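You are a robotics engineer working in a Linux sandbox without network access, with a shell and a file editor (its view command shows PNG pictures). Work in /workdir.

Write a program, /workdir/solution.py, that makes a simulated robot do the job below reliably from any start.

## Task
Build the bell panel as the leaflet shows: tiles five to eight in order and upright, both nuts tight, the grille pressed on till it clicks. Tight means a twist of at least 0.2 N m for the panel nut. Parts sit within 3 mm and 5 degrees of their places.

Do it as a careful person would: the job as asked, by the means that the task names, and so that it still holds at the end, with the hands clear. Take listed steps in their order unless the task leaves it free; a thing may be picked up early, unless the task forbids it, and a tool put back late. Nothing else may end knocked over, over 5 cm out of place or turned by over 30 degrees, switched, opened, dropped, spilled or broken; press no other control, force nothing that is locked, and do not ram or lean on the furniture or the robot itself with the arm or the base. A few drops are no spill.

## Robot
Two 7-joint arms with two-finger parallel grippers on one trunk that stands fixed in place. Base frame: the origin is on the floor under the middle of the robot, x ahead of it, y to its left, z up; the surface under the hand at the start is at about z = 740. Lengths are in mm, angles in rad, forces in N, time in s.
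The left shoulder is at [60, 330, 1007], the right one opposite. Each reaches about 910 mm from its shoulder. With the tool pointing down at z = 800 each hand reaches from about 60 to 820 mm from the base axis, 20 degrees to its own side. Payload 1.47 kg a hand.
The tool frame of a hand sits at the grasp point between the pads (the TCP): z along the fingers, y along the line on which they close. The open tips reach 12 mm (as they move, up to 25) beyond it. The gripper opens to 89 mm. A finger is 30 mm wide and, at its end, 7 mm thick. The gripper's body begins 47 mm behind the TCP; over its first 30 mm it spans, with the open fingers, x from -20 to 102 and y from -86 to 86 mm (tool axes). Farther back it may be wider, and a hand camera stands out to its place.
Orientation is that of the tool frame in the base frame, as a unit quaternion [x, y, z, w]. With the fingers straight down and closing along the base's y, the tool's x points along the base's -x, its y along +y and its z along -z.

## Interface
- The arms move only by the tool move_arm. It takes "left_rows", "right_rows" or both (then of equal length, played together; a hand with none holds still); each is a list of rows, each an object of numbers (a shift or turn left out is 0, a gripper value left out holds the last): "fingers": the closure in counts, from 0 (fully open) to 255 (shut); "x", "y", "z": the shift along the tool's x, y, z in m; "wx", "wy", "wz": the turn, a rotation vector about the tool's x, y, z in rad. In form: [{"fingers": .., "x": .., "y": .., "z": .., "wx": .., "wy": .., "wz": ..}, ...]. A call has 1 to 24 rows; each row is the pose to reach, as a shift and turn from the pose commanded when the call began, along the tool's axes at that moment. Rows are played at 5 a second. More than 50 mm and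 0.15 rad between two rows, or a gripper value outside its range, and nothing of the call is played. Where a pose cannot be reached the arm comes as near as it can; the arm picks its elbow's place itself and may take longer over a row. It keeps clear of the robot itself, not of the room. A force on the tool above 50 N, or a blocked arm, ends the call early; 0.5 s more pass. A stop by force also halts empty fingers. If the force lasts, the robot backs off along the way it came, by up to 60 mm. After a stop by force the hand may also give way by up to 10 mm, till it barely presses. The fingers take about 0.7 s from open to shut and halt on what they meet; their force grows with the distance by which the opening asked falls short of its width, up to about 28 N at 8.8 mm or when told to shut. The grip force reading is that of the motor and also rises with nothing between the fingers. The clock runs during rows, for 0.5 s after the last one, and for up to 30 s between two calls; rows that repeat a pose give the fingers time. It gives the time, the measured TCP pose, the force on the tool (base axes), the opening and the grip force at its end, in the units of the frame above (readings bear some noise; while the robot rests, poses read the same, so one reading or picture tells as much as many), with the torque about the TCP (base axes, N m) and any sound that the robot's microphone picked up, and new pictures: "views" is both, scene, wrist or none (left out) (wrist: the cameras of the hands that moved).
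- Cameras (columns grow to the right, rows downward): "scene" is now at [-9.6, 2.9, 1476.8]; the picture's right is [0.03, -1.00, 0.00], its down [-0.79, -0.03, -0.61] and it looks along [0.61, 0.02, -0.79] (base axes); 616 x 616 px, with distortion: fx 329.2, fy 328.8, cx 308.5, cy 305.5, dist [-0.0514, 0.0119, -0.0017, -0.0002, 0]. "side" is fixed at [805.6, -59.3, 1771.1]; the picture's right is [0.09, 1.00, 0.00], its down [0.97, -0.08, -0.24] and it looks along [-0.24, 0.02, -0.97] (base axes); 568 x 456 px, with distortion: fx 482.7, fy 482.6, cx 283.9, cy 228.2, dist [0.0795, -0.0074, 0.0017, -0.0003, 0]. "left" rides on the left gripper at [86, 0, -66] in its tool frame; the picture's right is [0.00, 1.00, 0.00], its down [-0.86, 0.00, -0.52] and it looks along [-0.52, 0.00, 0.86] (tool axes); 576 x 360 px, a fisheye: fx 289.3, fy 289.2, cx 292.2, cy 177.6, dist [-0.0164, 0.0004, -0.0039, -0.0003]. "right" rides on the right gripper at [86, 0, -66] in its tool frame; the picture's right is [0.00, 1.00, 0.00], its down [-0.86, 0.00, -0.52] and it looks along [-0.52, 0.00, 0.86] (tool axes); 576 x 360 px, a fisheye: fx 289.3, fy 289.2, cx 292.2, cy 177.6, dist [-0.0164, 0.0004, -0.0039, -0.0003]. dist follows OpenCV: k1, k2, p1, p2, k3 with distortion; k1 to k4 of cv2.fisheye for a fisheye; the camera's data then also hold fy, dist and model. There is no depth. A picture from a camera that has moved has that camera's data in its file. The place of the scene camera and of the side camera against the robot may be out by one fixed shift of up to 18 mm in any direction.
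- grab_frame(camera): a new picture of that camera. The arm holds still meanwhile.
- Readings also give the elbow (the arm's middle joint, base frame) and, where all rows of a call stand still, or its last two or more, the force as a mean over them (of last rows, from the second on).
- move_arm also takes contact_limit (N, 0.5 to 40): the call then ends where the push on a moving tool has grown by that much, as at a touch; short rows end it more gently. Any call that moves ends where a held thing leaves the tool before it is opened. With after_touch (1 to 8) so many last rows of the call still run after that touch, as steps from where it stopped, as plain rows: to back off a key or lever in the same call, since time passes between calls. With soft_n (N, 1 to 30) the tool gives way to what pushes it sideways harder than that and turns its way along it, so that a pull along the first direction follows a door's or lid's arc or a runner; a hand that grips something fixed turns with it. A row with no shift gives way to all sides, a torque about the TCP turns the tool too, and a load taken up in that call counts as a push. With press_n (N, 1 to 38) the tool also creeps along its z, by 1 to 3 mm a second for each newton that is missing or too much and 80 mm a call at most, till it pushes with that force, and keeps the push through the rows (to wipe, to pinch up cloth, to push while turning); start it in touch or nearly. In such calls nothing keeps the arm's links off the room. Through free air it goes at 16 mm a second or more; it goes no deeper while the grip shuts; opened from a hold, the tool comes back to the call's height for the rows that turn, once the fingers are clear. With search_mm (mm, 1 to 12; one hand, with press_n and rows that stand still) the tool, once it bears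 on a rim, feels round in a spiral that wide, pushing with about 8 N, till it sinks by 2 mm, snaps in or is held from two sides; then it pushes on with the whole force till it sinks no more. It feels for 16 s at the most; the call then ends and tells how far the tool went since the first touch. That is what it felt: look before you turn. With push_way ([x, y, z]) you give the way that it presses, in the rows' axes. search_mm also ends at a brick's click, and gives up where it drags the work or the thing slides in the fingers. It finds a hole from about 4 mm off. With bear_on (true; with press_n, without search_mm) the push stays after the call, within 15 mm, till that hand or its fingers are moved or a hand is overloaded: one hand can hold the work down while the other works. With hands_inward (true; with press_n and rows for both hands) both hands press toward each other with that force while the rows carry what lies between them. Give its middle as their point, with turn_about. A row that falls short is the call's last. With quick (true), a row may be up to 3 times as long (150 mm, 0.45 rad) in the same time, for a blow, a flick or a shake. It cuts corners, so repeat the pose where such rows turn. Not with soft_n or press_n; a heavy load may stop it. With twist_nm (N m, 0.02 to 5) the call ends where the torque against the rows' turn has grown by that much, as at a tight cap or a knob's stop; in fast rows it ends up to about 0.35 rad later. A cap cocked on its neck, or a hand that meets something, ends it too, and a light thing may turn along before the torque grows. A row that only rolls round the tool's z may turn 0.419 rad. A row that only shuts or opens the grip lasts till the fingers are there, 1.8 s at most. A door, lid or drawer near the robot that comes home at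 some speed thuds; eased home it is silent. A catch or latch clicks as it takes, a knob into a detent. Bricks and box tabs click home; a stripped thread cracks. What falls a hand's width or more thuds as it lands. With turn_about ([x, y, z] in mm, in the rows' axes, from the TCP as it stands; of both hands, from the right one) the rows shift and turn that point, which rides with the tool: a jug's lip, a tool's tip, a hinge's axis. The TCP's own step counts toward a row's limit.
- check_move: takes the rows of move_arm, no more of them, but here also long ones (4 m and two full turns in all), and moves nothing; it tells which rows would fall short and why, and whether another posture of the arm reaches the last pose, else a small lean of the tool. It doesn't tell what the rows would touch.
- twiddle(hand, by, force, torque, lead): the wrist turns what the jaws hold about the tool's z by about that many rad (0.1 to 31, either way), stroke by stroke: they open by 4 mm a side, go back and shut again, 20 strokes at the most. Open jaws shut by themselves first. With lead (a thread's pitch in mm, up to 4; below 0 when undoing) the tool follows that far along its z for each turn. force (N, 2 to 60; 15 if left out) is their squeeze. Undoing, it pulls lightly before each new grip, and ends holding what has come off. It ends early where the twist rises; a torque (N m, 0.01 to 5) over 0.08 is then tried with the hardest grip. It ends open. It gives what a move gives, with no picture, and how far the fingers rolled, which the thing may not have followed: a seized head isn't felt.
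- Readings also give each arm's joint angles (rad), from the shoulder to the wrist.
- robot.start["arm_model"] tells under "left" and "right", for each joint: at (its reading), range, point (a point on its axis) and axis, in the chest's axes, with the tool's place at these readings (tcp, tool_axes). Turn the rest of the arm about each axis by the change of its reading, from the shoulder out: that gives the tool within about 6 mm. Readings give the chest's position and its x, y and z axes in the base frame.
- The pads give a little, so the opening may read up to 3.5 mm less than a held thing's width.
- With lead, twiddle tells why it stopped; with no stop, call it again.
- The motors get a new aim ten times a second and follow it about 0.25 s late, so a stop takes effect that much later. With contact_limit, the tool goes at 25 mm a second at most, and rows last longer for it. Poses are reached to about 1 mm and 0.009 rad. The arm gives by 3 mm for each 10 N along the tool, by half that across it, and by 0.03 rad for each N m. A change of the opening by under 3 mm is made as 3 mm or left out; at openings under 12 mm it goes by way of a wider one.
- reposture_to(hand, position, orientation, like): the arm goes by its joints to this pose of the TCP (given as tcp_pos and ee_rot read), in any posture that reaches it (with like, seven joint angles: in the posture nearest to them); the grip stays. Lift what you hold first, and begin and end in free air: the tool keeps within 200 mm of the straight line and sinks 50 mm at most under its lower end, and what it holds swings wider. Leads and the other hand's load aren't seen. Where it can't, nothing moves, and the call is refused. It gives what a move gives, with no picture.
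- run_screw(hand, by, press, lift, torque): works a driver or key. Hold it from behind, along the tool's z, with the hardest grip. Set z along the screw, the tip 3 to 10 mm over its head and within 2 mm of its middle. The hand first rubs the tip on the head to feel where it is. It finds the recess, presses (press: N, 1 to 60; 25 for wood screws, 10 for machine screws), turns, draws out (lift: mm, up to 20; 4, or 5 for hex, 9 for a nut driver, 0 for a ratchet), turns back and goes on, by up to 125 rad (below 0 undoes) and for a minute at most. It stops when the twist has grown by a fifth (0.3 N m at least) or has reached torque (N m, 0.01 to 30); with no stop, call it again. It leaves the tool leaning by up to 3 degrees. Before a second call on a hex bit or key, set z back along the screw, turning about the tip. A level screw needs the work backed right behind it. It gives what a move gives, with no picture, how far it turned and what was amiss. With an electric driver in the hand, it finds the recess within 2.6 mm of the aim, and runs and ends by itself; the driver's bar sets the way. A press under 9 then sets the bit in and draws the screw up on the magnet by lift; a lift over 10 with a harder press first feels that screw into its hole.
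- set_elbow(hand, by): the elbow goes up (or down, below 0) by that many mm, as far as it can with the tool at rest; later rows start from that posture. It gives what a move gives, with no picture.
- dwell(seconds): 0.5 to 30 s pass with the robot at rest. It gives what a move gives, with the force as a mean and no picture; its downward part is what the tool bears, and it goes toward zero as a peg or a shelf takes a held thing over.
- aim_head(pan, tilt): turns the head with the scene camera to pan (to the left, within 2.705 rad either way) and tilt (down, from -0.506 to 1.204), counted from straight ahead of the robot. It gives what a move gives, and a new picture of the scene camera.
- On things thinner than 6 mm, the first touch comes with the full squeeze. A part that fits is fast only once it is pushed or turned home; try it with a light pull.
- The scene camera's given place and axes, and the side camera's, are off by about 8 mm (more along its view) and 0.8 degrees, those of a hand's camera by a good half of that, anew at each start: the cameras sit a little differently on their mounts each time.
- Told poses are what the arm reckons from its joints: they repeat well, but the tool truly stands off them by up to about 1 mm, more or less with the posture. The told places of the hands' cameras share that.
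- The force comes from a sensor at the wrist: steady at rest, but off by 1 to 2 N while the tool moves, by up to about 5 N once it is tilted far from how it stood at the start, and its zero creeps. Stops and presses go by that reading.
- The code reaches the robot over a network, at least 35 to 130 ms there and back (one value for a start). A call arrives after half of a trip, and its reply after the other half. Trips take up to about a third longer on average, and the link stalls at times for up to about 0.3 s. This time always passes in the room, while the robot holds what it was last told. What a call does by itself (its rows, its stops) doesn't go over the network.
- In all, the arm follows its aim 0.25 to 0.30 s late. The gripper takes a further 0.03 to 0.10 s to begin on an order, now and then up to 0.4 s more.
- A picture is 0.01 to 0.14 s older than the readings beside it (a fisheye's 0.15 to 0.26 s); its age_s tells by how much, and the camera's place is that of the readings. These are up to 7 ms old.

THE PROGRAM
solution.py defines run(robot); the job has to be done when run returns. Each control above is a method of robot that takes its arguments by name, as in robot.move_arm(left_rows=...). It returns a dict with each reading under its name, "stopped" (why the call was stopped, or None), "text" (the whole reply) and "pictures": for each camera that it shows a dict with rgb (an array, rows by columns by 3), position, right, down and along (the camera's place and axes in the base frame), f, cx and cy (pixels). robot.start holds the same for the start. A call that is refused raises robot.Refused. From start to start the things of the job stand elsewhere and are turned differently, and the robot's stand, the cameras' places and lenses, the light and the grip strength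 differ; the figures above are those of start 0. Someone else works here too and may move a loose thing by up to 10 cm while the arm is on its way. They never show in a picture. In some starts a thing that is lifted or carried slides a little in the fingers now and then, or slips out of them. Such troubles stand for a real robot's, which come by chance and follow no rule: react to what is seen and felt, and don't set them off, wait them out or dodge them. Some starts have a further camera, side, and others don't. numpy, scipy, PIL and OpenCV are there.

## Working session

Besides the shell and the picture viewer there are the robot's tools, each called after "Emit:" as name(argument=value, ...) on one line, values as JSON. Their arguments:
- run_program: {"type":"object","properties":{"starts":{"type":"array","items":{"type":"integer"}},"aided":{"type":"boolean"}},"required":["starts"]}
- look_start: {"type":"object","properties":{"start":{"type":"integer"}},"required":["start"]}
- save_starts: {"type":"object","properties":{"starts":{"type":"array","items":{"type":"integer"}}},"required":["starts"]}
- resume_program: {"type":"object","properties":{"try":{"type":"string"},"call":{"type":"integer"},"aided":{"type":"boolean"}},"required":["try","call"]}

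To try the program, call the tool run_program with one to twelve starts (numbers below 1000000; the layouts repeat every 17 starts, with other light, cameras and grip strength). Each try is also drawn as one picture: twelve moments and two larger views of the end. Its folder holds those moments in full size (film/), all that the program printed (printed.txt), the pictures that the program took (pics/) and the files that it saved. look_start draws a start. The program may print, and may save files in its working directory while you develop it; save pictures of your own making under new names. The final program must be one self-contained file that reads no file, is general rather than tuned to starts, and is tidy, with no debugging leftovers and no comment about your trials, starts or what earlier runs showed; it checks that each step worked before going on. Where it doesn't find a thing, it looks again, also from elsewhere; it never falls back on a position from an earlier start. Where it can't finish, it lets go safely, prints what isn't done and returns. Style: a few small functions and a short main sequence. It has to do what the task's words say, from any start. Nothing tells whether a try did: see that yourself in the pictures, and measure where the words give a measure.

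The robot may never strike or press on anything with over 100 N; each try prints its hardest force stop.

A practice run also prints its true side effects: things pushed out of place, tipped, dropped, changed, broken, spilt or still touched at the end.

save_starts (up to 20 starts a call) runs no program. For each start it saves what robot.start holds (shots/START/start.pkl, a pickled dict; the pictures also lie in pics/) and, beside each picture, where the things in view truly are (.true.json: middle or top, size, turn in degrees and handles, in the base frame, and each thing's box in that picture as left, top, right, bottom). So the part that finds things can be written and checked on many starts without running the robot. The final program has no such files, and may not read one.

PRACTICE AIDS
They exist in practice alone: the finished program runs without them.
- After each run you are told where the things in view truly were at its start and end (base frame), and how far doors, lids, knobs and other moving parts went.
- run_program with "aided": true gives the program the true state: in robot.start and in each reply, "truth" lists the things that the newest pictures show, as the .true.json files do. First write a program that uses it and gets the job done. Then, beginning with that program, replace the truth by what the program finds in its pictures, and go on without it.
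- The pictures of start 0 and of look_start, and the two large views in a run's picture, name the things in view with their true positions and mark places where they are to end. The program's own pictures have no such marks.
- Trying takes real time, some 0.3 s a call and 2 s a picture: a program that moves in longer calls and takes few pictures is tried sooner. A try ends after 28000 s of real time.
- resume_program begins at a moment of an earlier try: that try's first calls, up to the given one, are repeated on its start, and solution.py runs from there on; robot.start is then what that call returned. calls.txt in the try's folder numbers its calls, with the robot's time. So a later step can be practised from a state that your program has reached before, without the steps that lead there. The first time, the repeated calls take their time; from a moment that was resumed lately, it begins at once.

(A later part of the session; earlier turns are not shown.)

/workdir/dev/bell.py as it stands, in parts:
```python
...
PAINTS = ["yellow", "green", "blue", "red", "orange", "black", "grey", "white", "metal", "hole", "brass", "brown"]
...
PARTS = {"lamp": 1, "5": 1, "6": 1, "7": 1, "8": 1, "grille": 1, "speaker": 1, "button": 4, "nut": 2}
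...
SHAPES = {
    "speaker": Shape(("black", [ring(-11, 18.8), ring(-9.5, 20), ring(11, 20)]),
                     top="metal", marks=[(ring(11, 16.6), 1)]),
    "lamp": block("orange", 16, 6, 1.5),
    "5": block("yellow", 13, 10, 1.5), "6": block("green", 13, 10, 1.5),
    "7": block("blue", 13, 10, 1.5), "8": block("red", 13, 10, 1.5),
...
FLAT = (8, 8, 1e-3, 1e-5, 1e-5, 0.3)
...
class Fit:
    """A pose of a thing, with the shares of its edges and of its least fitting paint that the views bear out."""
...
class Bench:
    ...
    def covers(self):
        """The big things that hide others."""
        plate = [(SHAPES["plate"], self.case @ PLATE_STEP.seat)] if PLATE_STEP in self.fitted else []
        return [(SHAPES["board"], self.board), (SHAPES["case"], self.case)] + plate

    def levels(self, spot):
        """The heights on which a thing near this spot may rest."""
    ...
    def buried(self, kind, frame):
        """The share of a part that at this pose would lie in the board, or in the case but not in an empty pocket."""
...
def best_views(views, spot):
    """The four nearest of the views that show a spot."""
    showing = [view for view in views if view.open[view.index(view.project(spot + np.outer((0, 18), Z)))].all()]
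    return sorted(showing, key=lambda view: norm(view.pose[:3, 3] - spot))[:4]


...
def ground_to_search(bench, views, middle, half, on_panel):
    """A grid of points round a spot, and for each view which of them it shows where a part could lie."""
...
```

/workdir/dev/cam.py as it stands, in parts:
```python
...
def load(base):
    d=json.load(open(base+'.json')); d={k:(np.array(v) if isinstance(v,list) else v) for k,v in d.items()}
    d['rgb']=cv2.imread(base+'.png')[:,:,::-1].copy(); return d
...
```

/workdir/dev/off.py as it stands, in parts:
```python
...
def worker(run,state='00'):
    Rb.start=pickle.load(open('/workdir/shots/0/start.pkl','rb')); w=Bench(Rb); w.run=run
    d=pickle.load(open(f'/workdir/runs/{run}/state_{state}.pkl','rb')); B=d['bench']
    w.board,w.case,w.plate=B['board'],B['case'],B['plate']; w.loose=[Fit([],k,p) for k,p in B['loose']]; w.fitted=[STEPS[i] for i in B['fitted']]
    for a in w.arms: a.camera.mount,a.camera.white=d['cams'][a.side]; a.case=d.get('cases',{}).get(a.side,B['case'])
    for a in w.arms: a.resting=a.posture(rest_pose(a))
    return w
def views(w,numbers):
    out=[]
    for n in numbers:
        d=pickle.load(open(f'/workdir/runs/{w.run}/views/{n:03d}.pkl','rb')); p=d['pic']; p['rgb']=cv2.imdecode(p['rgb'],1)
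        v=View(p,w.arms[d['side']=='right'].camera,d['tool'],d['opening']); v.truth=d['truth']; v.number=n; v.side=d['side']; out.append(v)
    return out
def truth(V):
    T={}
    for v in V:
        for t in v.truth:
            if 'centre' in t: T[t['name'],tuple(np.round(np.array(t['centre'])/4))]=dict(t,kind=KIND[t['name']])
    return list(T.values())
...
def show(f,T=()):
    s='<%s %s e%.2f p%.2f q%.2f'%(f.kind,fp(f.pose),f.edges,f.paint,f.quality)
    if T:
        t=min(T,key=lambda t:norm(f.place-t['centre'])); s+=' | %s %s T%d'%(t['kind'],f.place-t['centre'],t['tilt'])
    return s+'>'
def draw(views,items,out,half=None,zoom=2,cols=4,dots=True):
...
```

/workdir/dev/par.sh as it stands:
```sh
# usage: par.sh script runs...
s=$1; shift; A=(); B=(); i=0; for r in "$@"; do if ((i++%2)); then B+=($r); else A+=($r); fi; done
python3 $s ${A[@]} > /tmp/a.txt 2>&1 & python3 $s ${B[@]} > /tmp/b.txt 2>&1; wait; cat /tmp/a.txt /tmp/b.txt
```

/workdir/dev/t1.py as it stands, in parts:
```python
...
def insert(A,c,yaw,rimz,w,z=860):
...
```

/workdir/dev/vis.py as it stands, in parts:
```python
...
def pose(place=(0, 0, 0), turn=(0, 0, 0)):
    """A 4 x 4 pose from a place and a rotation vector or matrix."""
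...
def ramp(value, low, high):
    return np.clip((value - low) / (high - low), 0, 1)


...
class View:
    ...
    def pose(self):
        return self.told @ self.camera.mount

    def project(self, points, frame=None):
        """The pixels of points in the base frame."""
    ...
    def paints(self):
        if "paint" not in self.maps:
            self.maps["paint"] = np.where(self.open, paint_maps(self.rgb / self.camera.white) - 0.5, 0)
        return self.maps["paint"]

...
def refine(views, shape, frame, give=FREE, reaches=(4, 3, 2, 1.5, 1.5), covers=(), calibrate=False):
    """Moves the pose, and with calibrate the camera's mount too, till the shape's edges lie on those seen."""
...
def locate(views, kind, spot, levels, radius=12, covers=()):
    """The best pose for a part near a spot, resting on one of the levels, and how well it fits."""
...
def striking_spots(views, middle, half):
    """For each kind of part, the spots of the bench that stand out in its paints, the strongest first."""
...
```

```bash
cd /workdir; sed -n '/=== step 5/,/=== step 6/p' runs/019_start64/log.txt | grep -v "^    *\.[0-9]* t[0-9]* \(move\|repo\) . .* o8[89]" | sed -n '/\.358 /,$p' | grep -v "locate\|look_round\|inspect" | cut -c1-170 | awk '!(/REFUSED/ && ++n>5)' | head -60; grep -B4 -A3 REFUSED runs/019_start72/log.txt | cut -c1-150; grep -h REFUSED runs/01[589]*/log.txt | sed 's/.*REFUSED//' | sort | uniq -c; python3 - <<'EOF'
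import pickle,numpy as np
np.set_printoptions(precision=2,suppress=True)
s=pickle.load(open('/workdir/shots/0/start.pkl','rb'))
m=s['arm_model']['right']; print(np.array(m['point'])); print(np.array(m['axis'])); print(np.array(m['range']).T)
EOF
```

```text
  .358 t729 repo l [342.2 318.5 835.2] o26.4 F[ 0.   1.1 -0.7] j7 -0.2 j3 -0.0   
  .359 t732 move l [342.  318.2 798.3] o26.4 F[ 0.   1.  -0.7] j7 -0.2 j3 -0.0 {'contact_limit': 4}  
  .360 t734 move l [342.  318.1 798.4] o19.9 F[ 0.1  1.  -0.5] j7 -0.2 j3 -0.0   
  .361 t735 move l [341.5 318.4 812.6] o19.9 F[-0.1  1.1 -0.7] j7 -0.2 j3 -0.0 {'contact_limit': 6}  
  .362 t736 move l [341.8 318.7 856. ] o19.9 F[ 0.2  1.2 -0.8] j7 -0.2 j3 -0.0   
< pick  True
> set_down ({left 8 toT90 room6 w19 pitch0 ROUGH})
  .363 t738 repo l [340.2 316.9 855.7] o19.9 F[ 0.1  1.1 -0.8] j7 -0.2 j3 -0.0   
  .364 t742 move l [340.8 317.4 798.2] o19.9 F[0.3 1.1 0.3] j7 -0.2 j3 -0.0 {'contact_limit': 3} STOP stopped in row 17 (left hand): the force on the tool changed by as m
  > leave ({left 8 toT90 room6 w19 pitch0 ROUGH}, 13)
    .365 t744 move l [340.8 317.4 798.2] o32.9 F[ 0.1  1.1 -0.5] j7 -0.2 j3 -0.0   
    .366 t745 move l [340.3 317.4 835.2] o33.1 F[ 0.1  0.9 -0.9] j7 -0.2 j3 -0.0   
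  < leave  None
< set_down  None
< plan (, <8 [340.5 317.3 765.6] T90 y-23 e0.88 p0.94 err [0.5 0.3 0.6] true T90 y178>, step-8) {right 8 toT0 room13 w20 pitch35}
> pick ({right 8 toT0 room13 w20 pitch35})
  .376 t770 repo l [ 309.6  490.2 1020.2] o88.8 F[ 0.3  1.  -0.6] j7 -2.3 j3 -0.0   
  .377 t771 move r [ 310.  -289.7 1019.8] o33.1 F[0.  0.3 0.1] j7 -2.3 j3 -0.0   
  #378 reposture_to REFUSED it found no way there; nothing moved
  .379 t775 repo r [324.1 321.2 869.9] o33.1 F[-0.5  1.1  0.2] j7 -1.3 j3 0.0   
  .380 t777 move r [324.4 321.  838.1] o33.1 F[-0.8  0.8  0.1] j7 -1.2 j3 0.8   
  .381 t778 move r [323.8 322.  837.8] o33.1 F[-0.5  0.9  0.4] j7 -1.2 j3 0.8 {'contact_limit': 4}  
  .382 t779 move r [324.1 322.3 836.7] o33.1 F[-0.5  1.   0.2] j7 -1.2 j3 0.8 {'contact_limit': 4}  
  .383 t780 move r [324.1 322.3 836.8] o33.1 F[-0.4  1.1  0. ] j7 -1.2 j3 0.8 {'contact_limit': 4}  
  .384 t782 move r [324.1 322.3 836.9] o40.0 F[-0.5  1.   0.1] j7 -1.2 j3 0.8   
  .385 t782 move r [324.  322.  839.1] o40.0 F[-0.4  1.   0.5] j7 -1.2 j3 0.8   
< pick  False
    .386 t786 repo r [ 309.6 -289.4 1020.8] o40.0 F[-0.4  0.1  0.2] j7 -2.3 j3 -0.0   
< plan (, <8 [340.5 317.3 765.4] T90 y-95 e0.87 p0.94 err [0.5 0.3 0.4] true T90 y178>, step-8) {right 8 toT0 room13 w20 pitch30}
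> pick ({right 8 toT0 room13 w20 pitch30})
  .396 t808 repo l [ 309.5  490.8 1019.7] o88.8 F[ 0.   1.  -0.5] j7 -2.3 j3 -0.0   
  .397 t810 move r [ 309.8 -289.5 1020.5] o33.1 F[-0.4  0.5  0.4] j7 -2.3 j3 -0.0   
  .398 t813 repo r [324.7 321.4 839.5] o33.1 F[-0.4  0.8  0.2] j7 -1.4 j3 0.0   
  .399 t816 move r [325.5 321.6 784.8] o33.1 F[-0.2  1.1  0.5] j7 -1.2 j3 0.3 {'contact_limit': 4}  
  .400 t818 move r [325.4 321.6 784.7] o19.9 F[-0.1  1.2  0.4] j7 -1.2 j3 0.3   
  .401 t820 move r [325.6 321.5 798.3] o19.9 F[-0.6  0.9  0.1] j7 -1.2 j3 0.3 {'contact_limit': 6}  
  .402 t821 move r [325.6 321.8 843. ] o19.9 F[-0.6  0.7  0.1] j7 -1.3 j3 0.3   
< pick  True
> set_down ({right 8 toT0 room13 w20 pitch30})
  .403 t822 move r [325.6 321.7 842.5] o19.9 F[-0.6  0.8  0.1] j7 -1.3 j3 0.3   
  #404 reposture_to REFUSED it found no way there; nothing moved
  .405 t823 move r [325.3 321.4 870.6] o19.9 F[-0.4  1.1  0.2] j7 -1.3 j3 0.3   
  #406 reposture_to REFUSED it found no way there; nothing moved
  .407 t824 move r [325.3 321.3 870.1] o19.9 F[-0.4  1.1  0.1] j7 -1.3 j3 0.3   
  #408 reposture_to REFUSED it found no way there; nothing moved
  #409 reposture_to REFUSED it found no way there; nothing moved
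  .410 t825 move r [325.3 321.3 870.2] o19.9 F[-0.4  1.1  0.2] j7 -1.3 j3 0.3   
  .413 t826 move r [325.3 321.3 870.2] o19.9 F[-0.4  1.1  0.1] j7 -1.3 j3 0.3   
  .416 t828 move r [325.3 321.3 870.2] o19.9 F[-0.5  1.2  0.1] j7 -1.3 j3 0.3   
  .419 t829 move r [325.3 321.3 870.2] o19.9 F[-0.4  1.1  0.1] j7 -1.3 j3 0.3   
  .420 t830 move r [325.3 321.3 870.2] o19.9 F[-0.4  1.1  0. ] j7 -1.3 j3 0.3   
  .421 t831 move r [325.3 321.3 870.2] o19.9 F[-0.5  1.1  0.1] j7 -1.3 j3 0.3   
  .423 t832 move r [325.3 321.3 870.2] o19.9 F[-0.4  1.2  0.2] j7 -1.3 j3 0.3   
  .425 t833 move r [325.3 321.3 870.2] o19.9 F[-0.4  1.1  0.2] j7 -1.3 j3 0.3   
  .426 t834 move r [325.3 321.3 870.2] o19.9 F[-0.5  1.1  0.1] j7 -1.3 j3 0.3   
  .429 t835 move r [325.3 321.3 870.2] o19.9 F[-0.4  1.1  0.1] j7 -1.3 j3 0.3   
  .432 t836 move r [325.3 321.3 870.2] o19.9 F[-0.5  1.1  0.1] j7 -1.3 j3 0.3   
  .435 t838 move r [325.3 321.3 870.2] o19.9 F[-0.4  1.1  0.1] j7 -1.3 j3 0.3   
  .436 t839 move r [325.3 321.3 870.2] o19.9 F[-0.5  1.2  0.1] j7 -1.3 j3 0.3   
  .437 t840 move r [325.3 321.3 870.2] o19.9 F[-0.5  1.1  0.2] j7 -1.3 j3 0.3   
  .305 t616 move l [490.4 336.6 784.7] o25.9 F[ 0.2 -0.2 -0.3] j7 1.0 j3 -0.1 {'contact_limit': 6}  
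  .306 t617 move l [490.1 337.5 840.5] o25.9 F[ 0.  -0.3  0. ] j7 1.1 j3 -0.1   
< pick  True
> set_down ({left 8 toT0 room13 w26 pitch25})
  #307 reposture_to REFUSED it found no way there; nothing moved
  .308 t618 move l [490.  336.8 869.8] o25.9 F[ 0.2 -0.3 -0.4] j7 1.2 j3 -0.1   
  #309 reposture_to REFUSED it found no way there; nothing moved
  .310 t620 move l [490.5 337.4 920.6] o25.9 F[-0.3 -0.4 -0.4] j7 1.3 j3 -0.1   
  #311 reposture_to REFUSED it found no way there; nothing moved
  .312 t621 move l [490.8 336.8 980.3] o25.9 F[ 0.  -0.6  0.1] j7 1.4 j3 -0.1   
  .313 t627 repo l [439.8 184.1 980.5] o25.9 F[ 0.8 -0.9  1.1] j7 -2.4 j3 -0.0   
  .314 t628 move l [439.8 184.3 835.1] o25.9 F[ 0.5 -1.2  1.2] j7 -2.7 j3 0.0   
--
  .631 t1262 move l [539.2 166.7 796.5] o25.2 F[-0.2  1.  -1.3] j7 0.2 j3 0.0 {'contact_limit': 6}  
  .632 t1264 move l [539.6 166.4 840.5] o25.2 F[ 0.2  0.7 -1.4] j7 0.2 j3 0.0   
< pick  True
> set_down ({left nut toT0 room13 w26 pitch25})
  #633 reposture_to REFUSED it found no way there; nothing moved
  .634 t1265 move l [539.8 166.6 869.9] o25.2 F[-0.2  0.5 -1.3] j7 0.2 j3 0.0   
  .635 t1269 repo l [522.8 184.7 870.4] o25.2 F[ 0.7 -0.3  1. ] j7 -2.5 j3 0.0   
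  .636 t1270 move l [522.4 184.1 835.4] o25.2 F[ 0.9 -0.5  0.6] j7 -2.5 j3 0.0   
     81  it found no way there; nothing moved
[[  60.  -330.     0. ]
 [  60.  -330.     0. ]
 [  40.2 -463.8  259.9]
 [  83.8 -439.2  275.9]
 [ 367.3 -232.1  277.7]
 [ 367.3 -232.1  277.7]
 [ 425.1 -182.5  180.8]]
[[ 0.    0.    1.  ]
 [-0.99  0.15  0.  ]
 [-0.07 -0.46  0.89]
 [-0.55  0.76  0.35]
 [ 0.74  0.64 -0.2 ]
 [-0.65  0.76  0.  ]
 [ 0.    0.   -1.  ]]
[[-3.05 -2.02 -3.05 -0.05 -3.05 -1.66 -3.05]
 [ 3.05  2.06  3.05  3.16  3.05  3.11  3.05]]
```

View /workdir/runs/019_start64/film.png

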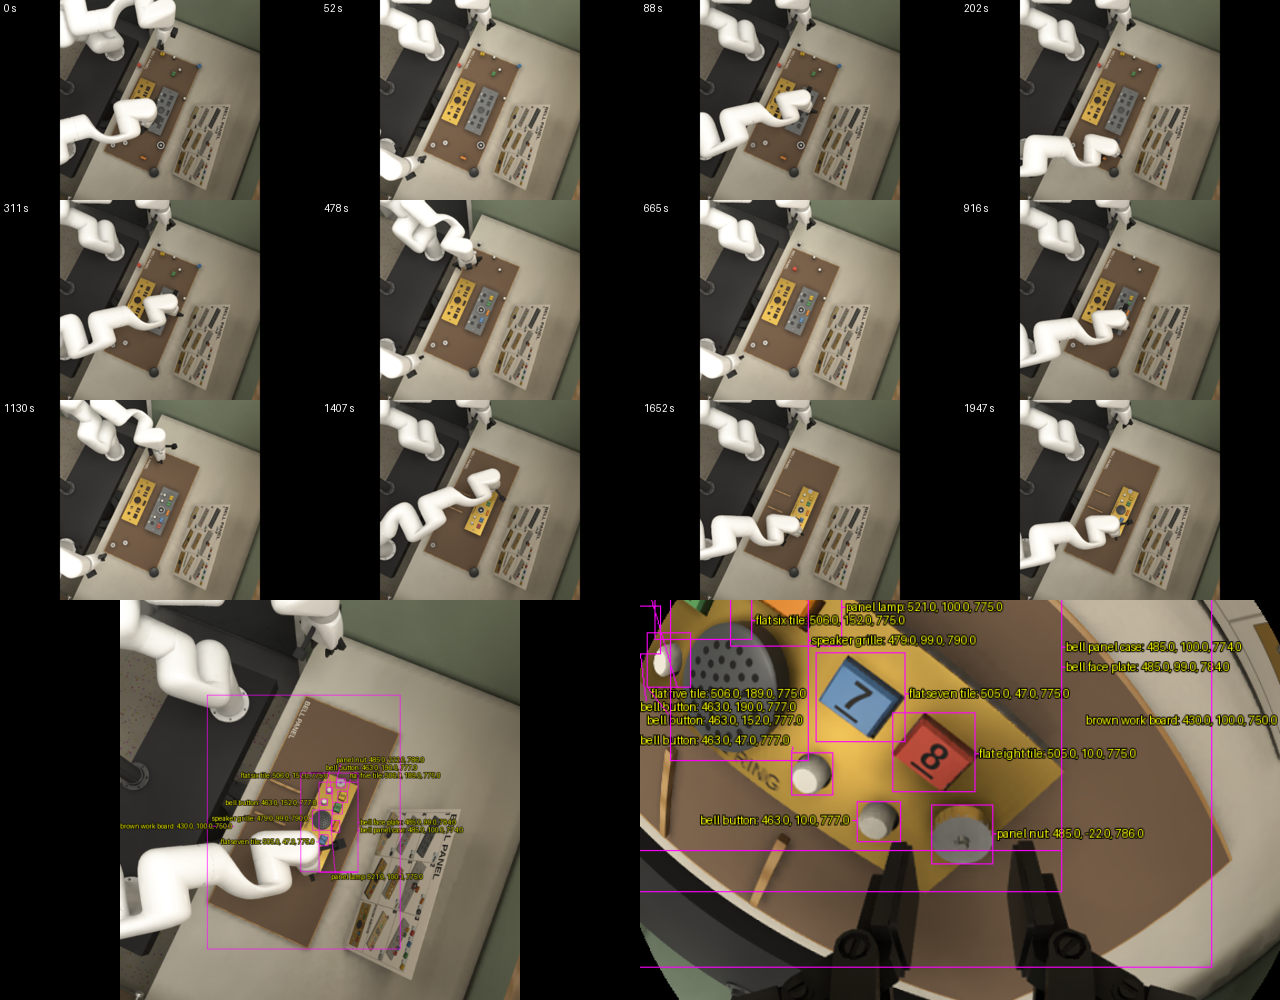

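```bash
cd /workdir; cat > dev/lg.sh <<'EOF'
# usage: lg.sh run from to
sed -n "/=== step $2 /,/=== \(step $3 \|end\)/p" runs/$1/log.txt | grep "=== \|locate\|take_stock\|^< plan\|^< pick\|left the tool\|< insert\|< seated\|INJ\|> leave\|heard\|find_plate" | sed 's/(, <.*>, step[-a-z0-9]*)//; s/F\[.*STOP/STOP/' | cut -c1-${4:-200}
EOF
bash dev/lg.sh 019_start64 0 1; bash dev/lg.sh 019_start65 6 7;  bash dev/lg.sh 019_start66 8 10; bash dev/lg.sh 019_start66 11 13; bash dev/lg.sh 019_start72 8 10
```

```text
=== step 0 speaker at call 56, clock 96, real 180, cpu 45, rss 352
  < locate 14 False <speaker [558.7 -84.6 763. ] T0 y14 e0.62 p0.85 err [-0.3  0.4  0. ] true T0 y31> cpu1
  < locate 36 False <speaker [558.7 -84.6 763. ] T0 y14 e0.62 p0.85 err [-0.3  0.4  0. ] true T0 y31> cpu2
  < locate 24 True <speaker [558.6 -84.6 765.4] T179 y74 e0.82 p0.50 err [-0.4  0.4  2.4] true T0 y31> cpu3
< plan  {right speaker toT90 room13 w40 pitch50} cpu10
< pick  True
  > leave ({right speaker toT90 room13 w40 pitch50}, 13)
  < locate 14 False <speaker [ 523.  -132.1  772.3] T90 y-91 e0.68 p0.63 err [-1.   0.9  0.3] true T90 y90> cpu1
< plan  {right speaker toT0 room13 w40 pitch35} cpu3
< pick  True
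  > leave ({right speaker toT0 room13 w40 pitch35}, 13)
  < locate 14 False <speaker [ 520.6 -115.9  763. ] T0 y-7 e0.64 p0.85 err [-0.4  0.1  0. ] true T0 y-16> cpu1
< plan  {right speaker seat room13 w40 pitch0}
< pick  True
< insert  True
> leave ({right speaker seat room13 w40 pitch0}, 7)
  < seated  True
=== step 1 lamp at call 122, clock 267, real 347, cpu 69, rss 352
=== step 6 button at call 243, clock 464, real 476, cpu 46, rss 347
  < locate 14 False <button [324.6 171.9 765. ] T0 y4 e0.61 p0.90 err [-0.4 -0.1  0. ] true T0 y-41> cpu1
  < locate 36 False <button [324.6 171.9 765. ] T0 y4 e0.61 p0.90 err [-0.4 -0.1  0. ] true T0 y-41> cpu2
  < locate 24 True <button [324.6 171.9 765. ] T0 y-53 e0.62 p0.90 err [-0.4 -0.1  0. ] true T0 y-41> cpu4
< plan  {left button seat room13 w16 pitch0}
< pick  True
< insert  True
> leave ({left button seat room13 w16 pitch0}, 7)
  < seated  True
=== step 7 button at call 267, clock 512, real 521, cpu 53, rss 347
=== step 8 button at call 286, clock 551, real 594, cpu 60, rss 352
  < locate 14 False <button [ 437.5 -224.2  760.4] T90 y40 e0.31 p0.16 err [-175.5 -376.2  -16.6] true T0 y12> cpu1
  < locate 36 False <button [ 440.5 -224.2  760.4] T102 y99 e0.33 p0.17 err [-172.5 -376.2  -16.6] true T0 y12> cpu1
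  < locate 24 True <button [ 439.5 -221.3  763.2] T120 y-73 e0.32 p0.06 err [-173.5 -373.3  -13.8] true T0 y12> cpu4
  < take_stock (v82) 4 [ 445.6 -221.5  768.4] cpu3 <nut [ 504.8 -144.2  758.5] T0 y-33 e0.80 p0.82 err [-0.2 -0.2  0.5] true T0 y-144>
  < locate 14 False <button [602.3 397.3 765. ] T0 y1 e0.60 p0.91 err [-0.7  0.3  0. ] true T0 y-81> cpu1
  < locate 36 False <button [602.3 397.3 765. ] T0 y1 e0.60 p0.91 err [-0.7  0.3  0. ] true T0 y-81> cpu1
  < locate 24 True <button [602.3 397.3 765. ] T0 y-46 e0.60 p0.91 err [-0.7  0.3  0. ] true T0 y-81> cpu2
< plan  {left button seat room13 w16 pitch0}
< pick  True
< insert  True
> leave ({left button seat room13 w16 pitch2}, 7)
  < seated  True
=== step 9 button at call 331, clock 640, real 687, cpu 73, rss 352
  < take_stock (v92) 8 [579.  330.4 752. ] cpu18 <nut [816.2 179.8 755.1] T42 y93 e0.60 p0.77 err [311.2 323.8  -2.9] true T0 y-144>
  < take_stock (v100) 8 [ 580.6 -129.6  752. ] cpu10 <grille [744.2 -19.2 756. ] T24 y66 e0.87 p0.88 err [ 0.2  0.8 -1. ] true T24 y-101> <nut [ 505.2 -144.1  758.5] T0 y29 e0.82 p0.84 err [ 0.2 -0.1 
  < take_stock (v108) 24 [579.  330.4 752. ] cpu30 <nut [407.8 380.4 753. ] T92 y-145 e0.41 p0.84 err [-97.2 524.4  -5. ] true T0 y-144>
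  < take_stock (v132) 24 [ 580.6 -129.6  752. ] cpu17 <grille [744.1 -19.2 756.6] T25 y93 e0.88 p0.90 err [ 0.1  0.8 -0.4] true T24 y-101> <nut [ 505.2 -143.7  758.5] T0 y-151 e0.83 p0.83 err [0.2 0.3
  < take_stock (v156) 24 [579.  330.4 752. ] cpu21 <button [409.3 370.  753. ] T0 y-7 e0.74 p0.61 err [-0.7 -0.   0. ] true T0 y-6> <nut [810.1 335.1 750.3] T31 y54 e0.38 p0.70 err [305.1 479.1  -7.7]
  < locate 14 False <button [409.3 370.1 753. ] T0 y8 e0.60 p0.68 err [-0.7  0.1  0. ] true T0 y-6> cpu1
  < locate 36 False <button [409.3 370.1 753. ] T0 y8 e0.60 p0.68 err [-0.7  0.1  0. ] true T0 y-6> cpu2
  < locate 24 True <button [409.3 370.1 753. ] T0 y20 e0.59 p0.61 err [-0.7  0.1  0. ] true T0 y-6> cpu4
< plan  {left button seat room13 w16 pitch0}
< pick  True
< insert  True
> leave ({left button seat room13 w16 pitch3}, 7)
  < seated  True
=== step 10 plate at call 558, clock 1123, real 1184, cpu 181, rss 370
=== step 11 nut at call 591, clock 1179, real 1242, cpu 183, rss 370
  < locate 14 False <nut [807.4 345.9 753.7] T92 y-83 e0.35 p0.00 err [302.4 489.9  -4.3] true T0 y-144> cpu1
  < locate 36 False <nut [816.4 373.  746.5] T0 y3 e0.32 p0.11 err [311.4 517.  -11.5] true T0 y-144> cpu1
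  < locate 24 True <nut [806.1 335.8 750.9] T69 y94 e0.44 p0.81 err [301.1 479.8  -7.1] true T0 y-144> cpu2
  < take_stock (v200) 4 [810.1 335.1 750.3] cpu6 <nut [694.6 198.6 798.7] T99 y102 e0.45 p0.60 err [189.6 342.6  40.7] true T0 y-144>
  < locate 14 False <nut [692.6 209.4 768.3] T92 y-95 e0.39 p0.00 err [187.6 353.4  10.3] true T0 y-144> cpu1
  < locate 36 False <nut [657.8 190.5 787.5] T38 y-92 e0.42 p0.36 err [152.8 334.5  29.5] true T0 y-144> cpu3
  < locate 24 True <nut [700.  173.9 800.6] T114 y98 e0.22 p0.00 err [195.  317.9  42.6] true T0 y-144> cpu4
  < take_stock (v200) 4 [810.1 335.1 750.3] cpu6
  < locate 14 False <nut [ 505.1 -143.8  758.5] T0 y7 e0.82 p0.81 err [0.1 0.2 0.5] true T0 y-144> cpu1
< plan  {left nut seat room13 w26 pitch0}
  .635 t1283 move l [ 504.9 -143.6  839.3] o0.0 STOP stopped in row 4 (left hand): the held thing left the tool; the commanded pose is now the measured one ODD {'stopped in row 4 (left hand)': 'the he
< pick  False
  < locate 14 False <nut [ 506.  -143.7  758.5] T0 y6 e0.82 p0.81 err [-0.   0.3  0.5] true T0 y-144> cpu1
< plan  {left nut seat room13 w26 pitch0}
< pick  True
< insert  True
> leave ({left nut seat room13 w26 pitch1}, 7)
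  < seated  True
=== step 12 nut at call 682, clock 1571, real 2206, cpu 212, rss 370
  < take_stock (v218) 8 [ 580.6 -129.6  752. ] cpu3 <grille [744.8 -19.2 755.8] T24 y90 e0.85 p0.87 err [-0.2  0.8 -0.2] true T24 y-101> <nut [ 440.5 -221.   758.5] T0 y91 e0.83 p0.81 err [ 0.5 -0.   
  < locate 14 False <nut [ 440.1 -220.8  758.5] T0 y-3 e0.83 p0.81 err [0.1 0.2 0.5] true T0 y-94> cpu1
< plan  {right nut seat room13 w26 pitch0}
  .716 t1633 move r [ 440.3 -220.9  839.7] o0.0 STOP stopped in row 4 (right hand): the held thing left the tool; the commanded pose is now the measured one ODD {'stopped in row 4 (right hand)': 'the 
< pick  False
  < locate 14 False <nut [ 426.8 -225.4  763.9] T93 y-87 e0.32 p0.10 err [-47.2  15.6   5.9] true T180 y-141> cpu1
  < locate 36 False <nut [ 474.5 -240.4  759.5] T179 y-5 e0.68 p0.81 err [0.5 0.6 1.5] true T180 y-141> cpu2
< plan  {right nut toT90 room13 w26 pitch65} cpu8
< pick  True
  > leave ({right nut toT90 room13 w26 pitch65}, 13)
  < locate 14 False <nut [ 520.2 -178.1  765.2] T92 y-149 e0.67 p0.72 err [ 0.2 -0.1  0.2] true T90 y-149> cpu1
< plan  {right nut toT0 room13 w26 pitch25}
< pick  True
  > leave ({right nut toT0 room13 w26 pitch25}, 13)
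  < locate 14 False <nut [ 550.1 -147.4  758.5] T0 y-66 e0.76 p0.80 err [0.1 0.6 0.5] true T0 y-171> cpu1
< plan  {right nut seat room13 w26 pitch0}
< pick  True
< insert  True
> leave ({right nut seat room13 w26 pitch0}, 7)
  < seated  True
=== step 13 grille at call 803, clock 2003, real 2808, cpu 235, rss 370
=== step 8 button at call 392, clock 772, real 785, cpu 64, rss 347
  < locate 14 False <button [209.1 201.4 753. ] T0 y3 e0.33 p0.02 err [-75.9 -85.6 -12. ] true T0 y0> cpu1
  < locate 36 False <button [207.9 230.5 753.2] T177 y0 e0.41 p0.00 err [-77.1 -56.5 -11.8] true T0 y0> cpu1
  < locate 24 True <button [198.8 170.2 754.2] T78 y123 e0.35 p0.13 err [ -86.2 -116.8  -10.8] true T0 y0> cpu2
  < take_stock (v106) 4 [220.8 194.4 751.1] cpu5 <button [285.2 286.8 765. ] T0 y-2 e0.73 p0.76 err [ 0.2 -0.2  0. ] true T0 y0>
  < locate 14 False <button [285.3 286.8 765. ] T0 y-6 e0.69 p0.87 err [ 0.3 -0.2 -0. ] true T0 y0> cpu1
< plan  {left button toT0 room13 w16 pitch5} cpu9
< pick  True
  > leave ({left button toT0 room13 w16 pitch5}, 13)
  < locate 14 False <button [339.8 167.7 765. ] T0 y-6 e0.81 p0.94 err [-0.2 -0.3 -0. ] true T0 y5> cpu1
< plan  {left button seat room13 w16 pitch0}
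< pick  True
< insert  True
> leave ({left button seat room13 w16 pitch0}, 7)
  < seated  True
=== step 9 button at call 453, clock 901, real 915, cpu 84, rss 347
  < take_stock (v120) 8 [ 429.3 -280.1  752. ] cpu11 <grille [ 322.2 -311.   758. ] T0 y4 e0.77 p0.82 err [-0.8  0.   0. ] true T0 y0> <nut [ 489.6 -226.2  758.5] T0 y-147 e0.84 p0.84 err [-0.4 -0.2  
  < take_stock (v128) 8 [430.  179.9 752. ] cpu3 <button [391.2 309.6 753. ] T0 y1 e0.75 p0.72 err [ 0.2 -0.4 -0. ] true T0 y10>
  < locate 14 False <button [391.1 309.8 753. ] T0 y11 e0.75 p0.97 err [ 0.1 -0.2 -0. ] true T0 y10> cpu1
< plan  {left button seat room13 w16 pitch0}
< pick  True
  .507 t1013 repo l [487.6 140.2 874. ] o0.0 STOP stopped (left hand): the held thing left the tool; the commanded pose is now the measured one ODD {'stopped (left hand)': 'the held thing left the too
< insert  False
> leave ({left button seat room13 w16 pitch0})
  < locate 14 False <button [484.6 152.8 762.9] T98 y15 e0.18 p0.00 err [  8.6 -40.2  -2.1] true T0 y1> cpu1
  < locate 36 False <button [481.6 104.1 760.7] T96 y162 e0.22 p0.00 err [ 18.6  64.1 -16.3] true T0 y106> cpu1
  < locate 24 True <button [480.7 165.  764.1] T113 y44 e0.23 p0.00 err [  4.7 -28.   -0.9] true T0 y1> cpu2
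  < take_stock (v148) 4 [487.2 140.1 788. ] cpu1 <button [475.7 193.3 765. ] T0 y-10 e0.76 p0.96 err [-0.3  0.3  0. ] true T0 y1>
  < locate 14 False <button [475.7 193.4 765. ] T0 y8 e0.80 p0.91 err [-0.3  0.4  0. ] true T0 y1> cpu1
< plan  {left button seat room13 w16 pitch0}
< pick  True
< insert  True
> leave ({left button seat room13 w16 pitch0}, 7)
  < seated  True
=== step 10 plate at call 562, clock 1119, real 1122, cpu 109, rss 347
```

```bash
cd /workdir; cat > /tmp/r1.py <<'EOF'
import sys; sys.path.insert(0,'/workdir/dev')
from off import *
ims=[]
for run,state,ns,c in (('019_start66','00',range(2,26),(410,370,753)),('019_start66','09',range(108,132),(410,370,753)),('019_start72','00',range(2,26),(391,310,753))):
    w=worker(run,state); V=views(w,ns); T=truth(V); c=np.array(c,float); w.loose=[]
    sp=striking_spots(V,*ground_to_search(w,V,w.board[:3,3],(230,470),False))['button']
    d=norm((sp-c)[:,:2],axis=1); print(run,len(sp),'rank',np.where(d<25)[0],sp[d<25])
    for s in list(sp[d<25])+[c]:
        near=best_views(V,s); f=locate(w,near,'button',s,16); print('  ',[v.number for v in near],show(f,T),f.merit)
    g=Fit(near,'button',refine(near,SHAPES['button'],pose(c),FLAT,w.covers()),w.covers()); print('   true',show(g,T),g.merit,w.buried('button',g.pose),w.levels(c))
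    ims.append(draw(near,[('button',g.pose)],None,half=30,zoom=4,dots=False))
cv2.imwrite('/tmp/o.png',np.vstack(ims))
EOF
python3 /tmp/r1.py; sed -n '/^case/,/=== step 0/p' runs/019_start66/log.txt | cut -c1-120 | grep "button\|nut\|case";  sed -n '/^case/,/=== step 0/p' runs/019_start72/log.txt | cut -c1-120 | grep "button\|nut\|case"
```

```text
019_start66 26 rank [] []
   [5, 9, 3, 4] <button [409.2 369.7 753. ] T0 y6 e0.61 p0.24 q0.12 | button [-0.8 -0.3  0. ] T0> 10.02670173164931
   true <button [409.2 369.7 753. ] T0 y2 e0.61 p0.24 q0.12 | button [-0.8 -0.3  0. ] T0> 9.879869752284417 0.0 [740.0, 752.0]
019_start66 15 rank [4] [[409.8 370.4 760. ]]
   [108, 120, 121, 109] <button [409.3 370.  753. ] T0 y-7 e0.77 p0.26 q0.20 | button [-0.7 -0.  -0. ] T0> 22.68451828775573
   [108, 120, 121, 109] <button [409.3 370.  753. ] T0 y-8 e0.77 p0.27 q0.20 | button [-0.7 -0.  -0. ] T0> 22.572990516599162
   true <button [409.3 370.  753. ] T0 y-5 e0.76 p0.41 q0.44 | button [-0.7 -0.  -0. ] T0> 27.359840146882952 0.0 [740.0, 752.0]
019_start72 33 rank [8] [[391.7 311.9 760. ]]
   [5, 4, 2, 3] <button [391.3 309.7 753. ] T0 y1 e0.75 p0.53 q0.63 | button [ 0.3 -0.3 -0. ] T0> 27.025530150206137
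   [5, 4, 2, 3] <button [391.3 309.7 753. ] T0 y0 e0.75 p0.65 q0.75 | button [ 0.3 -0.3 -0. ] T0> 30.13836200037052
   true <button [391.2 309.7 753. ] T0 y2 e0.75 p0.55 q0.67 | button [ 0.2 -0.3 -0. ] T0> 27.684595445323602 0.0 [740.0, 752.0]
case [634.7 100.3 776. ] T0 y-90 err [-0.3  0.3  2. ] true T0 y-90 board [579.8 100.4 752. ] T0 y0 plate [484.9 100.1 76
   <button [466.9 328.9 765. ] T0 y-6 e0.64 p0.80 err [-1.1 -0.1  0. ] true T0 y12>
   <button [602.4 397.1 765. ] T0 y-3 e0.70 p0.94 err [-0.6  0.1  0. ] true T0 y-81>
   <button [555.  274.8 765. ] T0 y-0 e0.66 p0.75 err [-1.   0.8  0. ] true T0 y-18>
   <button [ 445.6 -221.5  768.4] T14 y0 e0.39 p0.75 err [-110.4 -495.5    3.4] true T0 y-18>
   <nut [ 505.1 -143.7  758.5] T0 y-2 e0.80 p0.82 err [0.1 0.3 0.5] true T0 y-144>
   <nut [436.8 403.  764.3] T88 y84 e0.51 p0.60 err [-68.2 547.    6.3] true T0 y-144>
case [484.6 -50.3 776. ] T0 y-90 err [-0.4 -0.3  2. ] true T0 y-90 board [429.7 -50.1 752. ] T0 y-0 plate [334.6 -50.2 7
   <button [511.  221.7 765. ] T0 y1 e0.78 p0.97 err [ 0.  -0.3  0. ] true T0 y59>
   <button [285.2 287.  765. ] T0 y1 e0.70 p0.71 err [ 0.2 -0.   0. ] true T0 y0>
   <button [572.   37.6 765. ] T0 y5 e0.85 p0.87 err [-0.  -0.4  0. ] true T0 y112>
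   <button [220.8 194.4 751.1] T165 y-2 e0.54 p0.60 err [-64.2 -92.6 -13.9] true T0 y0>
   <nut [ 607.7 -119.3  753.3] T92 y-89 e0.72 p0.78 err [ 3.7 -0.3  0.3] true T90 y91>
   <nut [ 489.6 -226.4  758.5] T0 y176 e0.86 p0.76 err [-0.4 -0.4  0.5] true T0 y-122>
```

View /tmp/o.png

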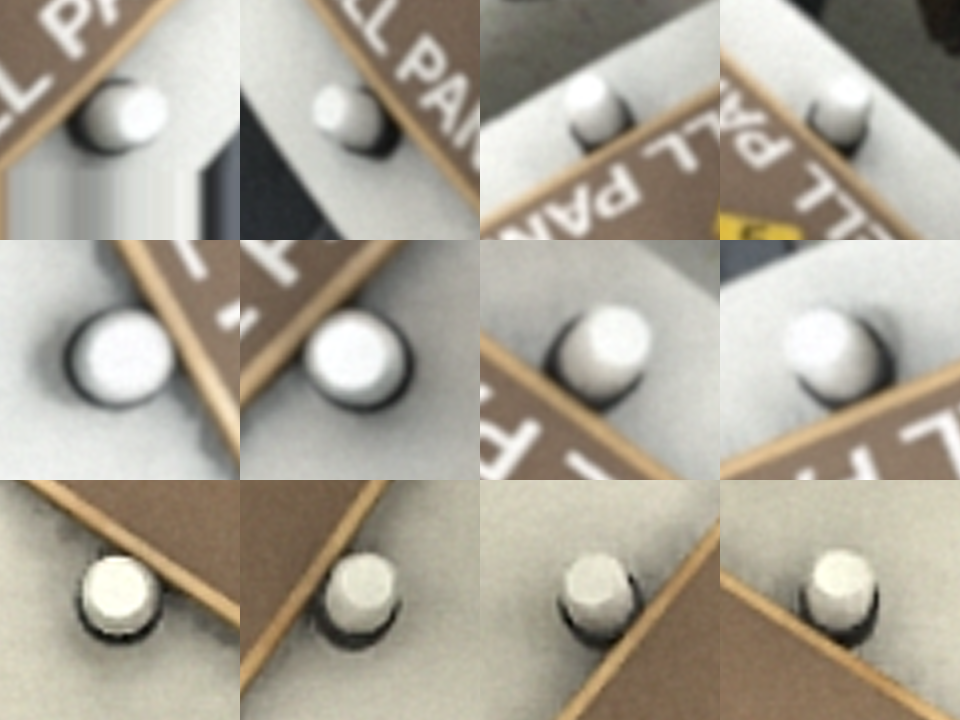

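```bash
cd /workdir; ls -d runs/*/state_00.pkl | sed 's/runs.//; s/.state.*//' | tr '\n' ' '; cat > dev/e_rank.py <<'EOF'
import sys; sys.path.insert(0,'/workdir/dev')
from off import *
def maps(views,points,masks):
    T={}; W=1e-3
    for view,mask in zip(views,masks):
        index=view.index(view.project(points)); flat=cv2.blur(view.log[index],(2,2))
        odd=np.array([[norm(cv2.morphologyEx(flat,way,np.ones(line)),axis=2) for line in ((1,45),(45,1))] for way in (cv2.MORPH_TOPHAT,cv2.MORPH_BLACKHAT)]).min(1).max(0)
        raw=ramp(odd,.15,.6)*mask; op=cv2.morphologyEx(raw,cv2.MORPH_OPEN,np.ones((3,3)))
        w=view.open[index]*(0.1+0.9*mask)*(300/norm(points-view.pose[:3,3],axis=2))**4
        P=view.paints()[(slice(None),*index)]/100+.5; value=(view.rgb/view.camera.white).max(2)
        er=(1-ramp(cv2.erode(value,np.ones((3,3))),.22,.36))[index]
        thin=(ramp(cv2.morphologyEx(np.log(value+.1),cv2.MORPH_BLACKHAT,np.ones((7,7))),.15,.45)*(1-ramp(value,.4,.55)))[index]
        bl=P[PAINTS.index('black')]; wh=P[PAINTS.index('white')]
        for k,v in dict(ob=op*bl,ow=op*wh,rb=raw*bl,rw=raw*wh,re=raw*er,rt=raw*np.maximum(bl,thin),w=wh,e=er*mask).items(): T[k]=T.get(k,0)+w*v
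        W=W+w
    return {k:np.float16(v/W) for k,v in T.items()}
for run in sys.argv[1:]:
    w=worker(run); V=views(w,range(2,26)); pts,masks=ground_to_search(w,V,w.board[:3,3],(230,470),False)
    pickle.dump((np.float32(pts),maps(V,pts,masks),[t for t in truth(V) if t['kind'] in PARTS]),open('/tmp/rank_%s.pkl'%run,'wb'))
EOF
time bash dev/par.sh dev/e_rank.py $(ls -d runs/*/views/025.pkl | sed 's/runs.//; s/.views.*//' | while read r; do [ -f runs/$r/state_00.pkl ] && echo $r; done); ls /tmp/rank_* | wc -l
```

```text
013_start17 013_start19 013_start21 014_start22 014_start23 014_start24 014_start25 014_start26 014_start27 014_start28 014_start29 014_start30 014_start31 014_start32 014_start33 015_start34 015_start36 015_start38 015_start39 015_start42 015_start50 018_start52 018_start54 018_start57 018_start58 018_start60 018_start61 019_start62 019_start63 019_start64 019_start65 019_start66 019_start72 33
real	0m36.314s
user	1m8.824s
sys	0m1.097s
```

```bash
cd /workdir; cat > /tmp/r2.py <<'EOF'
import sys; sys.path.insert(0,'/workdir/dev')
from off import *
D={f[10:-4]:pickle.load(open(f,'rb')) for f in sorted(glob.glob('/tmp/rank_*.pkl'))}
def G(a,s=3.25): return cv2.GaussianBlur(np.float32(a),(0,0),s)
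var={'now':lambda M:G(M['ob']+M['ow']),
 'prod o':lambda M:2*np.sqrt(G(M['ob'])*G(M['ow'])),
 'prod r':lambda M:2*np.sqrt(G(M['rb'])*G(M['rw'])),
 'prod re':lambda M:2*np.sqrt(G(M['re'])*G(M['rw'])),
 'prod rt':lambda M:2*np.sqrt(G(M['rt'])*G(M['rw'])),
 'rt x w':lambda M:2*np.sqrt(G(M['rt'])*G(M['w'])),
 'rt x ow':lambda M:2*np.sqrt(G(M['rt'])*G(M['ow'])),
 'rb x ow':lambda M:2*np.sqrt(G(M['rb'])*G(M['ow'])),
 'min':lambda M:np.minimum(4*G(M['rt']),G(M['rw'])),
 'rt':lambda M:4*G(M['rt']),
}
for name,f in var.items():
    R=[];bad=[]
    for run,(pts,M,T) in D.items():
        s=f(M); pk=(s==cv2.dilate(s,np.ones((15,15))))&(s>.01); o=np.argsort(-s[pk]); sp=pts[pk][o]; sc=s[pk][o]
        keep=[not any(t['kind'] not in('button','nut') and norm((p-t['centre'])[:2])<SHAPES[t['kind']].corners.max() for t in T) for p in sp]; sp=sp[keep]; sc=sc[keep]
        for t in T:
            if t['kind']=='button':
                i=np.where(np.abs((sp-t['centre'])[:,:2]).max(1)<15)[0]; r=i[0] if len(i) else 99; R.append(r)
                if r>5: bad.append('%s:T%d:%d(%.2f)'%(run[9:],t['tilt'],r,sc[r] if r<99 else 0))
    print(name,len(R),bad)
EOF
python3 /tmp/r2.py
```

```text
now 132 ['21:T0:8(0.27)', '23:T106:99(0.00)', '23:T0:6(0.43)', '24:T0:6(0.56)', '24:T0:8(0.44)', '25:T0:6(0.53)', '25:T0:7(0.41)', '26:T90:6(0.44)', '27:T100:7(0.45)', '27:T0:6(0.46)', '28:T0:6(0.34)', '29:T103:99(0.00)', '30:T0:7(0.42)', '30:T0:6(0.46)', '32:T0:6(0.56)', '32:T0:99(0.00)', '33:T0:99(0.00)', '34:T90:6(0.49)', '38:T0:7(0.31)', '42:T0:6(0.50)', '42:T0:7(0.47)', '50:T0:99(0.00)', '54:T0:8(0.38)', '57:T106:99(0.00)', '57:T0:6(0.41)', '58:T0:7(0.44)', '60:T90:6(0.40)', '61:T100:6(0.48)', '62:T0:6(0.40)', '63:T103:99(0.00)', '63:T0:7(0.54)', '64:T0:7(0.43)', '64:T0:6(0.46)', '65:T0:6(0.38)', '66:T0:6(0.54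)', '66:T0:99(0.00)', '72:T0:6(0.31)']
prod o 132 ['21:T0:9(0.14)', '23:T106:99(0.00)', '29:T103:99(0.00)', '38:T0:9(0.15)', '57:T106:99(0.00)', '63:T103:99(0.00)', '72:T0:8(0.16)']
prod r 132 ['21:T0:15(0.17)', '23:T106:99(0.00)', '29:T103:99(0.00)', '32:T0:7(0.19)', '38:T0:8(0.21)', '57:T106:99(0.00)', '63:T103:99(0.00)', '72:T0:8(0.22)']
prod re 132 ['21:T0:9(0.27)', '23:T106:99(0.00)', '29:T103:99(0.00)', '38:T0:8(0.28)', '57:T106:99(0.00)', '63:T103:99(0.00)', '72:T0:8(0.31)']
prod rt 132 ['21:T0:8(0.28)', '23:T106:99(0.00)', '29:T103:99(0.00)', '38:T0:7(0.29)', '54:T0:6(0.34)', '57:T106:99(0.00)', '63:T103:99(0.00)', '72:T0:7(0.31)']
rt x w 132 ['17:T90:99(0.00)', '19:T0:6(0.63)', '21:T0:6(0.53)', '23:T106:99(0.00)', '27:T100:99(0.00)', '29:T103:99(0.00)', '30:T0:8(0.57)', '30:T90:99(0.00)', '31:T100:99(0.00)', '32:T0:7(0.52)', '38:T0:6(0.53)', '52:T90:99(0.00)', '54:T0:6(0.67)', '57:T106:99(0.00)', '61:T100:99(0.00)', '63:T103:99(0.00)', '64:T0:7(0.62)', '64:T90:99(0.00)', '65:T100:99(0.00)', '66:T0:6(0.52)', '72:T0:8(0.56)']
rt x ow 132 ['21:T0:8(0.25)', '23:T106:99(0.00)', '29:T103:99(0.00)', '38:T0:7(0.27)', '54:T0:6(0.32)', '57:T106:99(0.00)', '63:T103:99(0.00)', '72:T0:7(0.29)']
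rb x ow 132 ['21:T0:10(0.16)', '23:T106:99(0.00)', '29:T103:99(0.00)', '32:T0:6(0.18)', '38:T0:8(0.19)', '57:T106:99(0.00)', '63:T103:99(0.00)', '72:T0:8(0.20)']
min 132 ['17:T90:6(0.24)', '21:T0:6(0.27)', '21:T0:99(0.00)', '23:T106:99(0.00)', '23:T0:13(0.08)', '25:T0:7(0.18)', '26:T90:8(0.25)', '27:T100:6(0.20)', '28:T0:7(0.10)', '29:T103:99(0.00)', '30:T90:7(0.19)', '31:T0:99(0.00)', '32:T0:6(0.22)', '33:T0:99(0.00)', '34:T90:6(0.23)', '38:T0:7(0.28)', '38:T0:99(0.00)', '42:T0:9(0.14)', '50:T0:6(0.24)', '52:T90:7(0.14)', '54:T0:16(0.11)', '57:T106:99(0.00)', '57:T0:12(0.07)', '60:T90:9(0.23)', '62:T0:7(0.12)', '63:T103:99(0.00)', '64:T90:7(0.18)', '66:T0:6(0.20)', '72:T0:7(0.30)', '72:T0:99(0.00)']
rt 132 ['21:T0:12(0.41)', '23:T106:99(0.00)', '29:T103:99(0.00)', '31:T0:6(0.87)', '32:T0:10(0.39)', '38:T0:12(0.40)', '57:T106:99(0.00)', '72:T0:9(0.48)']
```

```bash
cd /workdir; cat > /tmp/r3.py <<'EOF'
exec(open('/tmp/r2.py').read().split("for name,f")[0])
ims=[]
for run in ('014_start23','018_start57','014_start29','019_start63'):
    pts,M,T=D[run]; s=var['rt x ow'](M); pk=(s==cv2.dilate(s,np.ones((15,15))))&(s>.01); o=np.argsort(-s[pk]); sp=pts[pk][o]
    t=[t for t in T if t['kind']=='button' and t['tilt']>100][0]; d=norm((sp-t['centre'])[:,:2],axis=1); print(run,t['centre'],d.argmin(),sp[d.argmin()]-t['centre'],s[pk][o][d.argmin()],worker(run).board[:3,3])
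    im=cv2.applyColorMap(np.uint8(np.clip(s*400,0,255)),cv2.COLORMAP_INFERNO); i=np.unravel_index(norm(pts-t['centre'],axis=2).argmin(),s.shape); cv2.circle(im,(int(i[1]),int(i[0])),10,(0,255,0),1); ims.append(im[::-1,::-1])
cv2.imwrite('/tmp/o.png',np.vstack([np.hstack(ims[:2]),np.hstack(ims[2:])]))
EOF
python3 /tmp/r3.py; for r in 018_start57 019_start63; do sed -n '/^case/,/=== step 0/p' runs/$r/log.txt | cut -c1-120 | grep "button"; done
```

```text
014_start23 [328.0, 499.0, 749.0] 4 [19.5 -3.  11. ] 0.42485932 [529.5 150.  752. ]
018_start57 [328.0, 499.0, 749.0] 4 [20.4 -1.8 11. ] 0.42965215 [530.4 149.2 752. ]
014_start29 [230.0, 378.0, 749.0] 2 [19.1 -9.7 11. ] 0.62322545 [431.1  50.3 752. ]
019_start63 [230.0, 378.0, 749.0] 2 [ 17.7 -12.6  11. ] 0.62132514 [429.7  49.4 752. ]
   <button [327.7 499.1 748.3] T102 y-92 e0.81 p0.90 err [-0.3  0.1 -0.7] true T106 y-90>
   <button [553.4 478.7 765. ] T0 y-5 e0.76 p0.99 err [ 0.4 -0.3  0. ] true T0 y-18>
   <button [569.3 333.3 765. ] T0 y-1 e0.76 p0.78 err [ 0.3 -0.7  0. ] true T0 y58>
   <button [688.6 462.7 765. ] T0 y-1 e0.74 p0.76 err [ 0.6 -0.3 -0. ] true T0 y35>
   <button [229.4 377.7 748.8] T95 y-88 e0.76 p0.87 err [-0.6 -0.3 -0.2] true T103 y-42>
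   <button [417.1 321.  765. ] T0 y-1 e0.74 p0.98 err [ 0.1 -1.   0. ] true T0 y-132>
   <button [543.5 317.9 765. ] T0 y-1 e0.78 p0.84 err [ 0.5 -1.1  0. ] true T0 y-107>
   <button [550.9 239.6 765. ] T0 y8 e0.60 p0.77 err [-1.1  0.6  0. ] true T0 y-137>Traceback (most recent call last):
  File "/tmp/r3.py", line 7, in <module>
    cv2.imwrite('/tmp/o.png',np.vstack([np.hstack(ims[:2]),np.hstack(ims[2:])]))
                                                           ~~~~~~~~~^^^^^^^^^
    return _nx.concatenate(arrs, 1, dtype=dtype, casting=casting)
           ~~~~~~~~~~~~~~~^^^^^^^^^^^^^^^^^^^^^^^^^^^^^^^^^^^^^^^
ValueError: all the input array dimensions except for the concatenation axis must match exactly, but along dimension 0, the array at index 0 has size 230 and the array at index 1 has size 231
```

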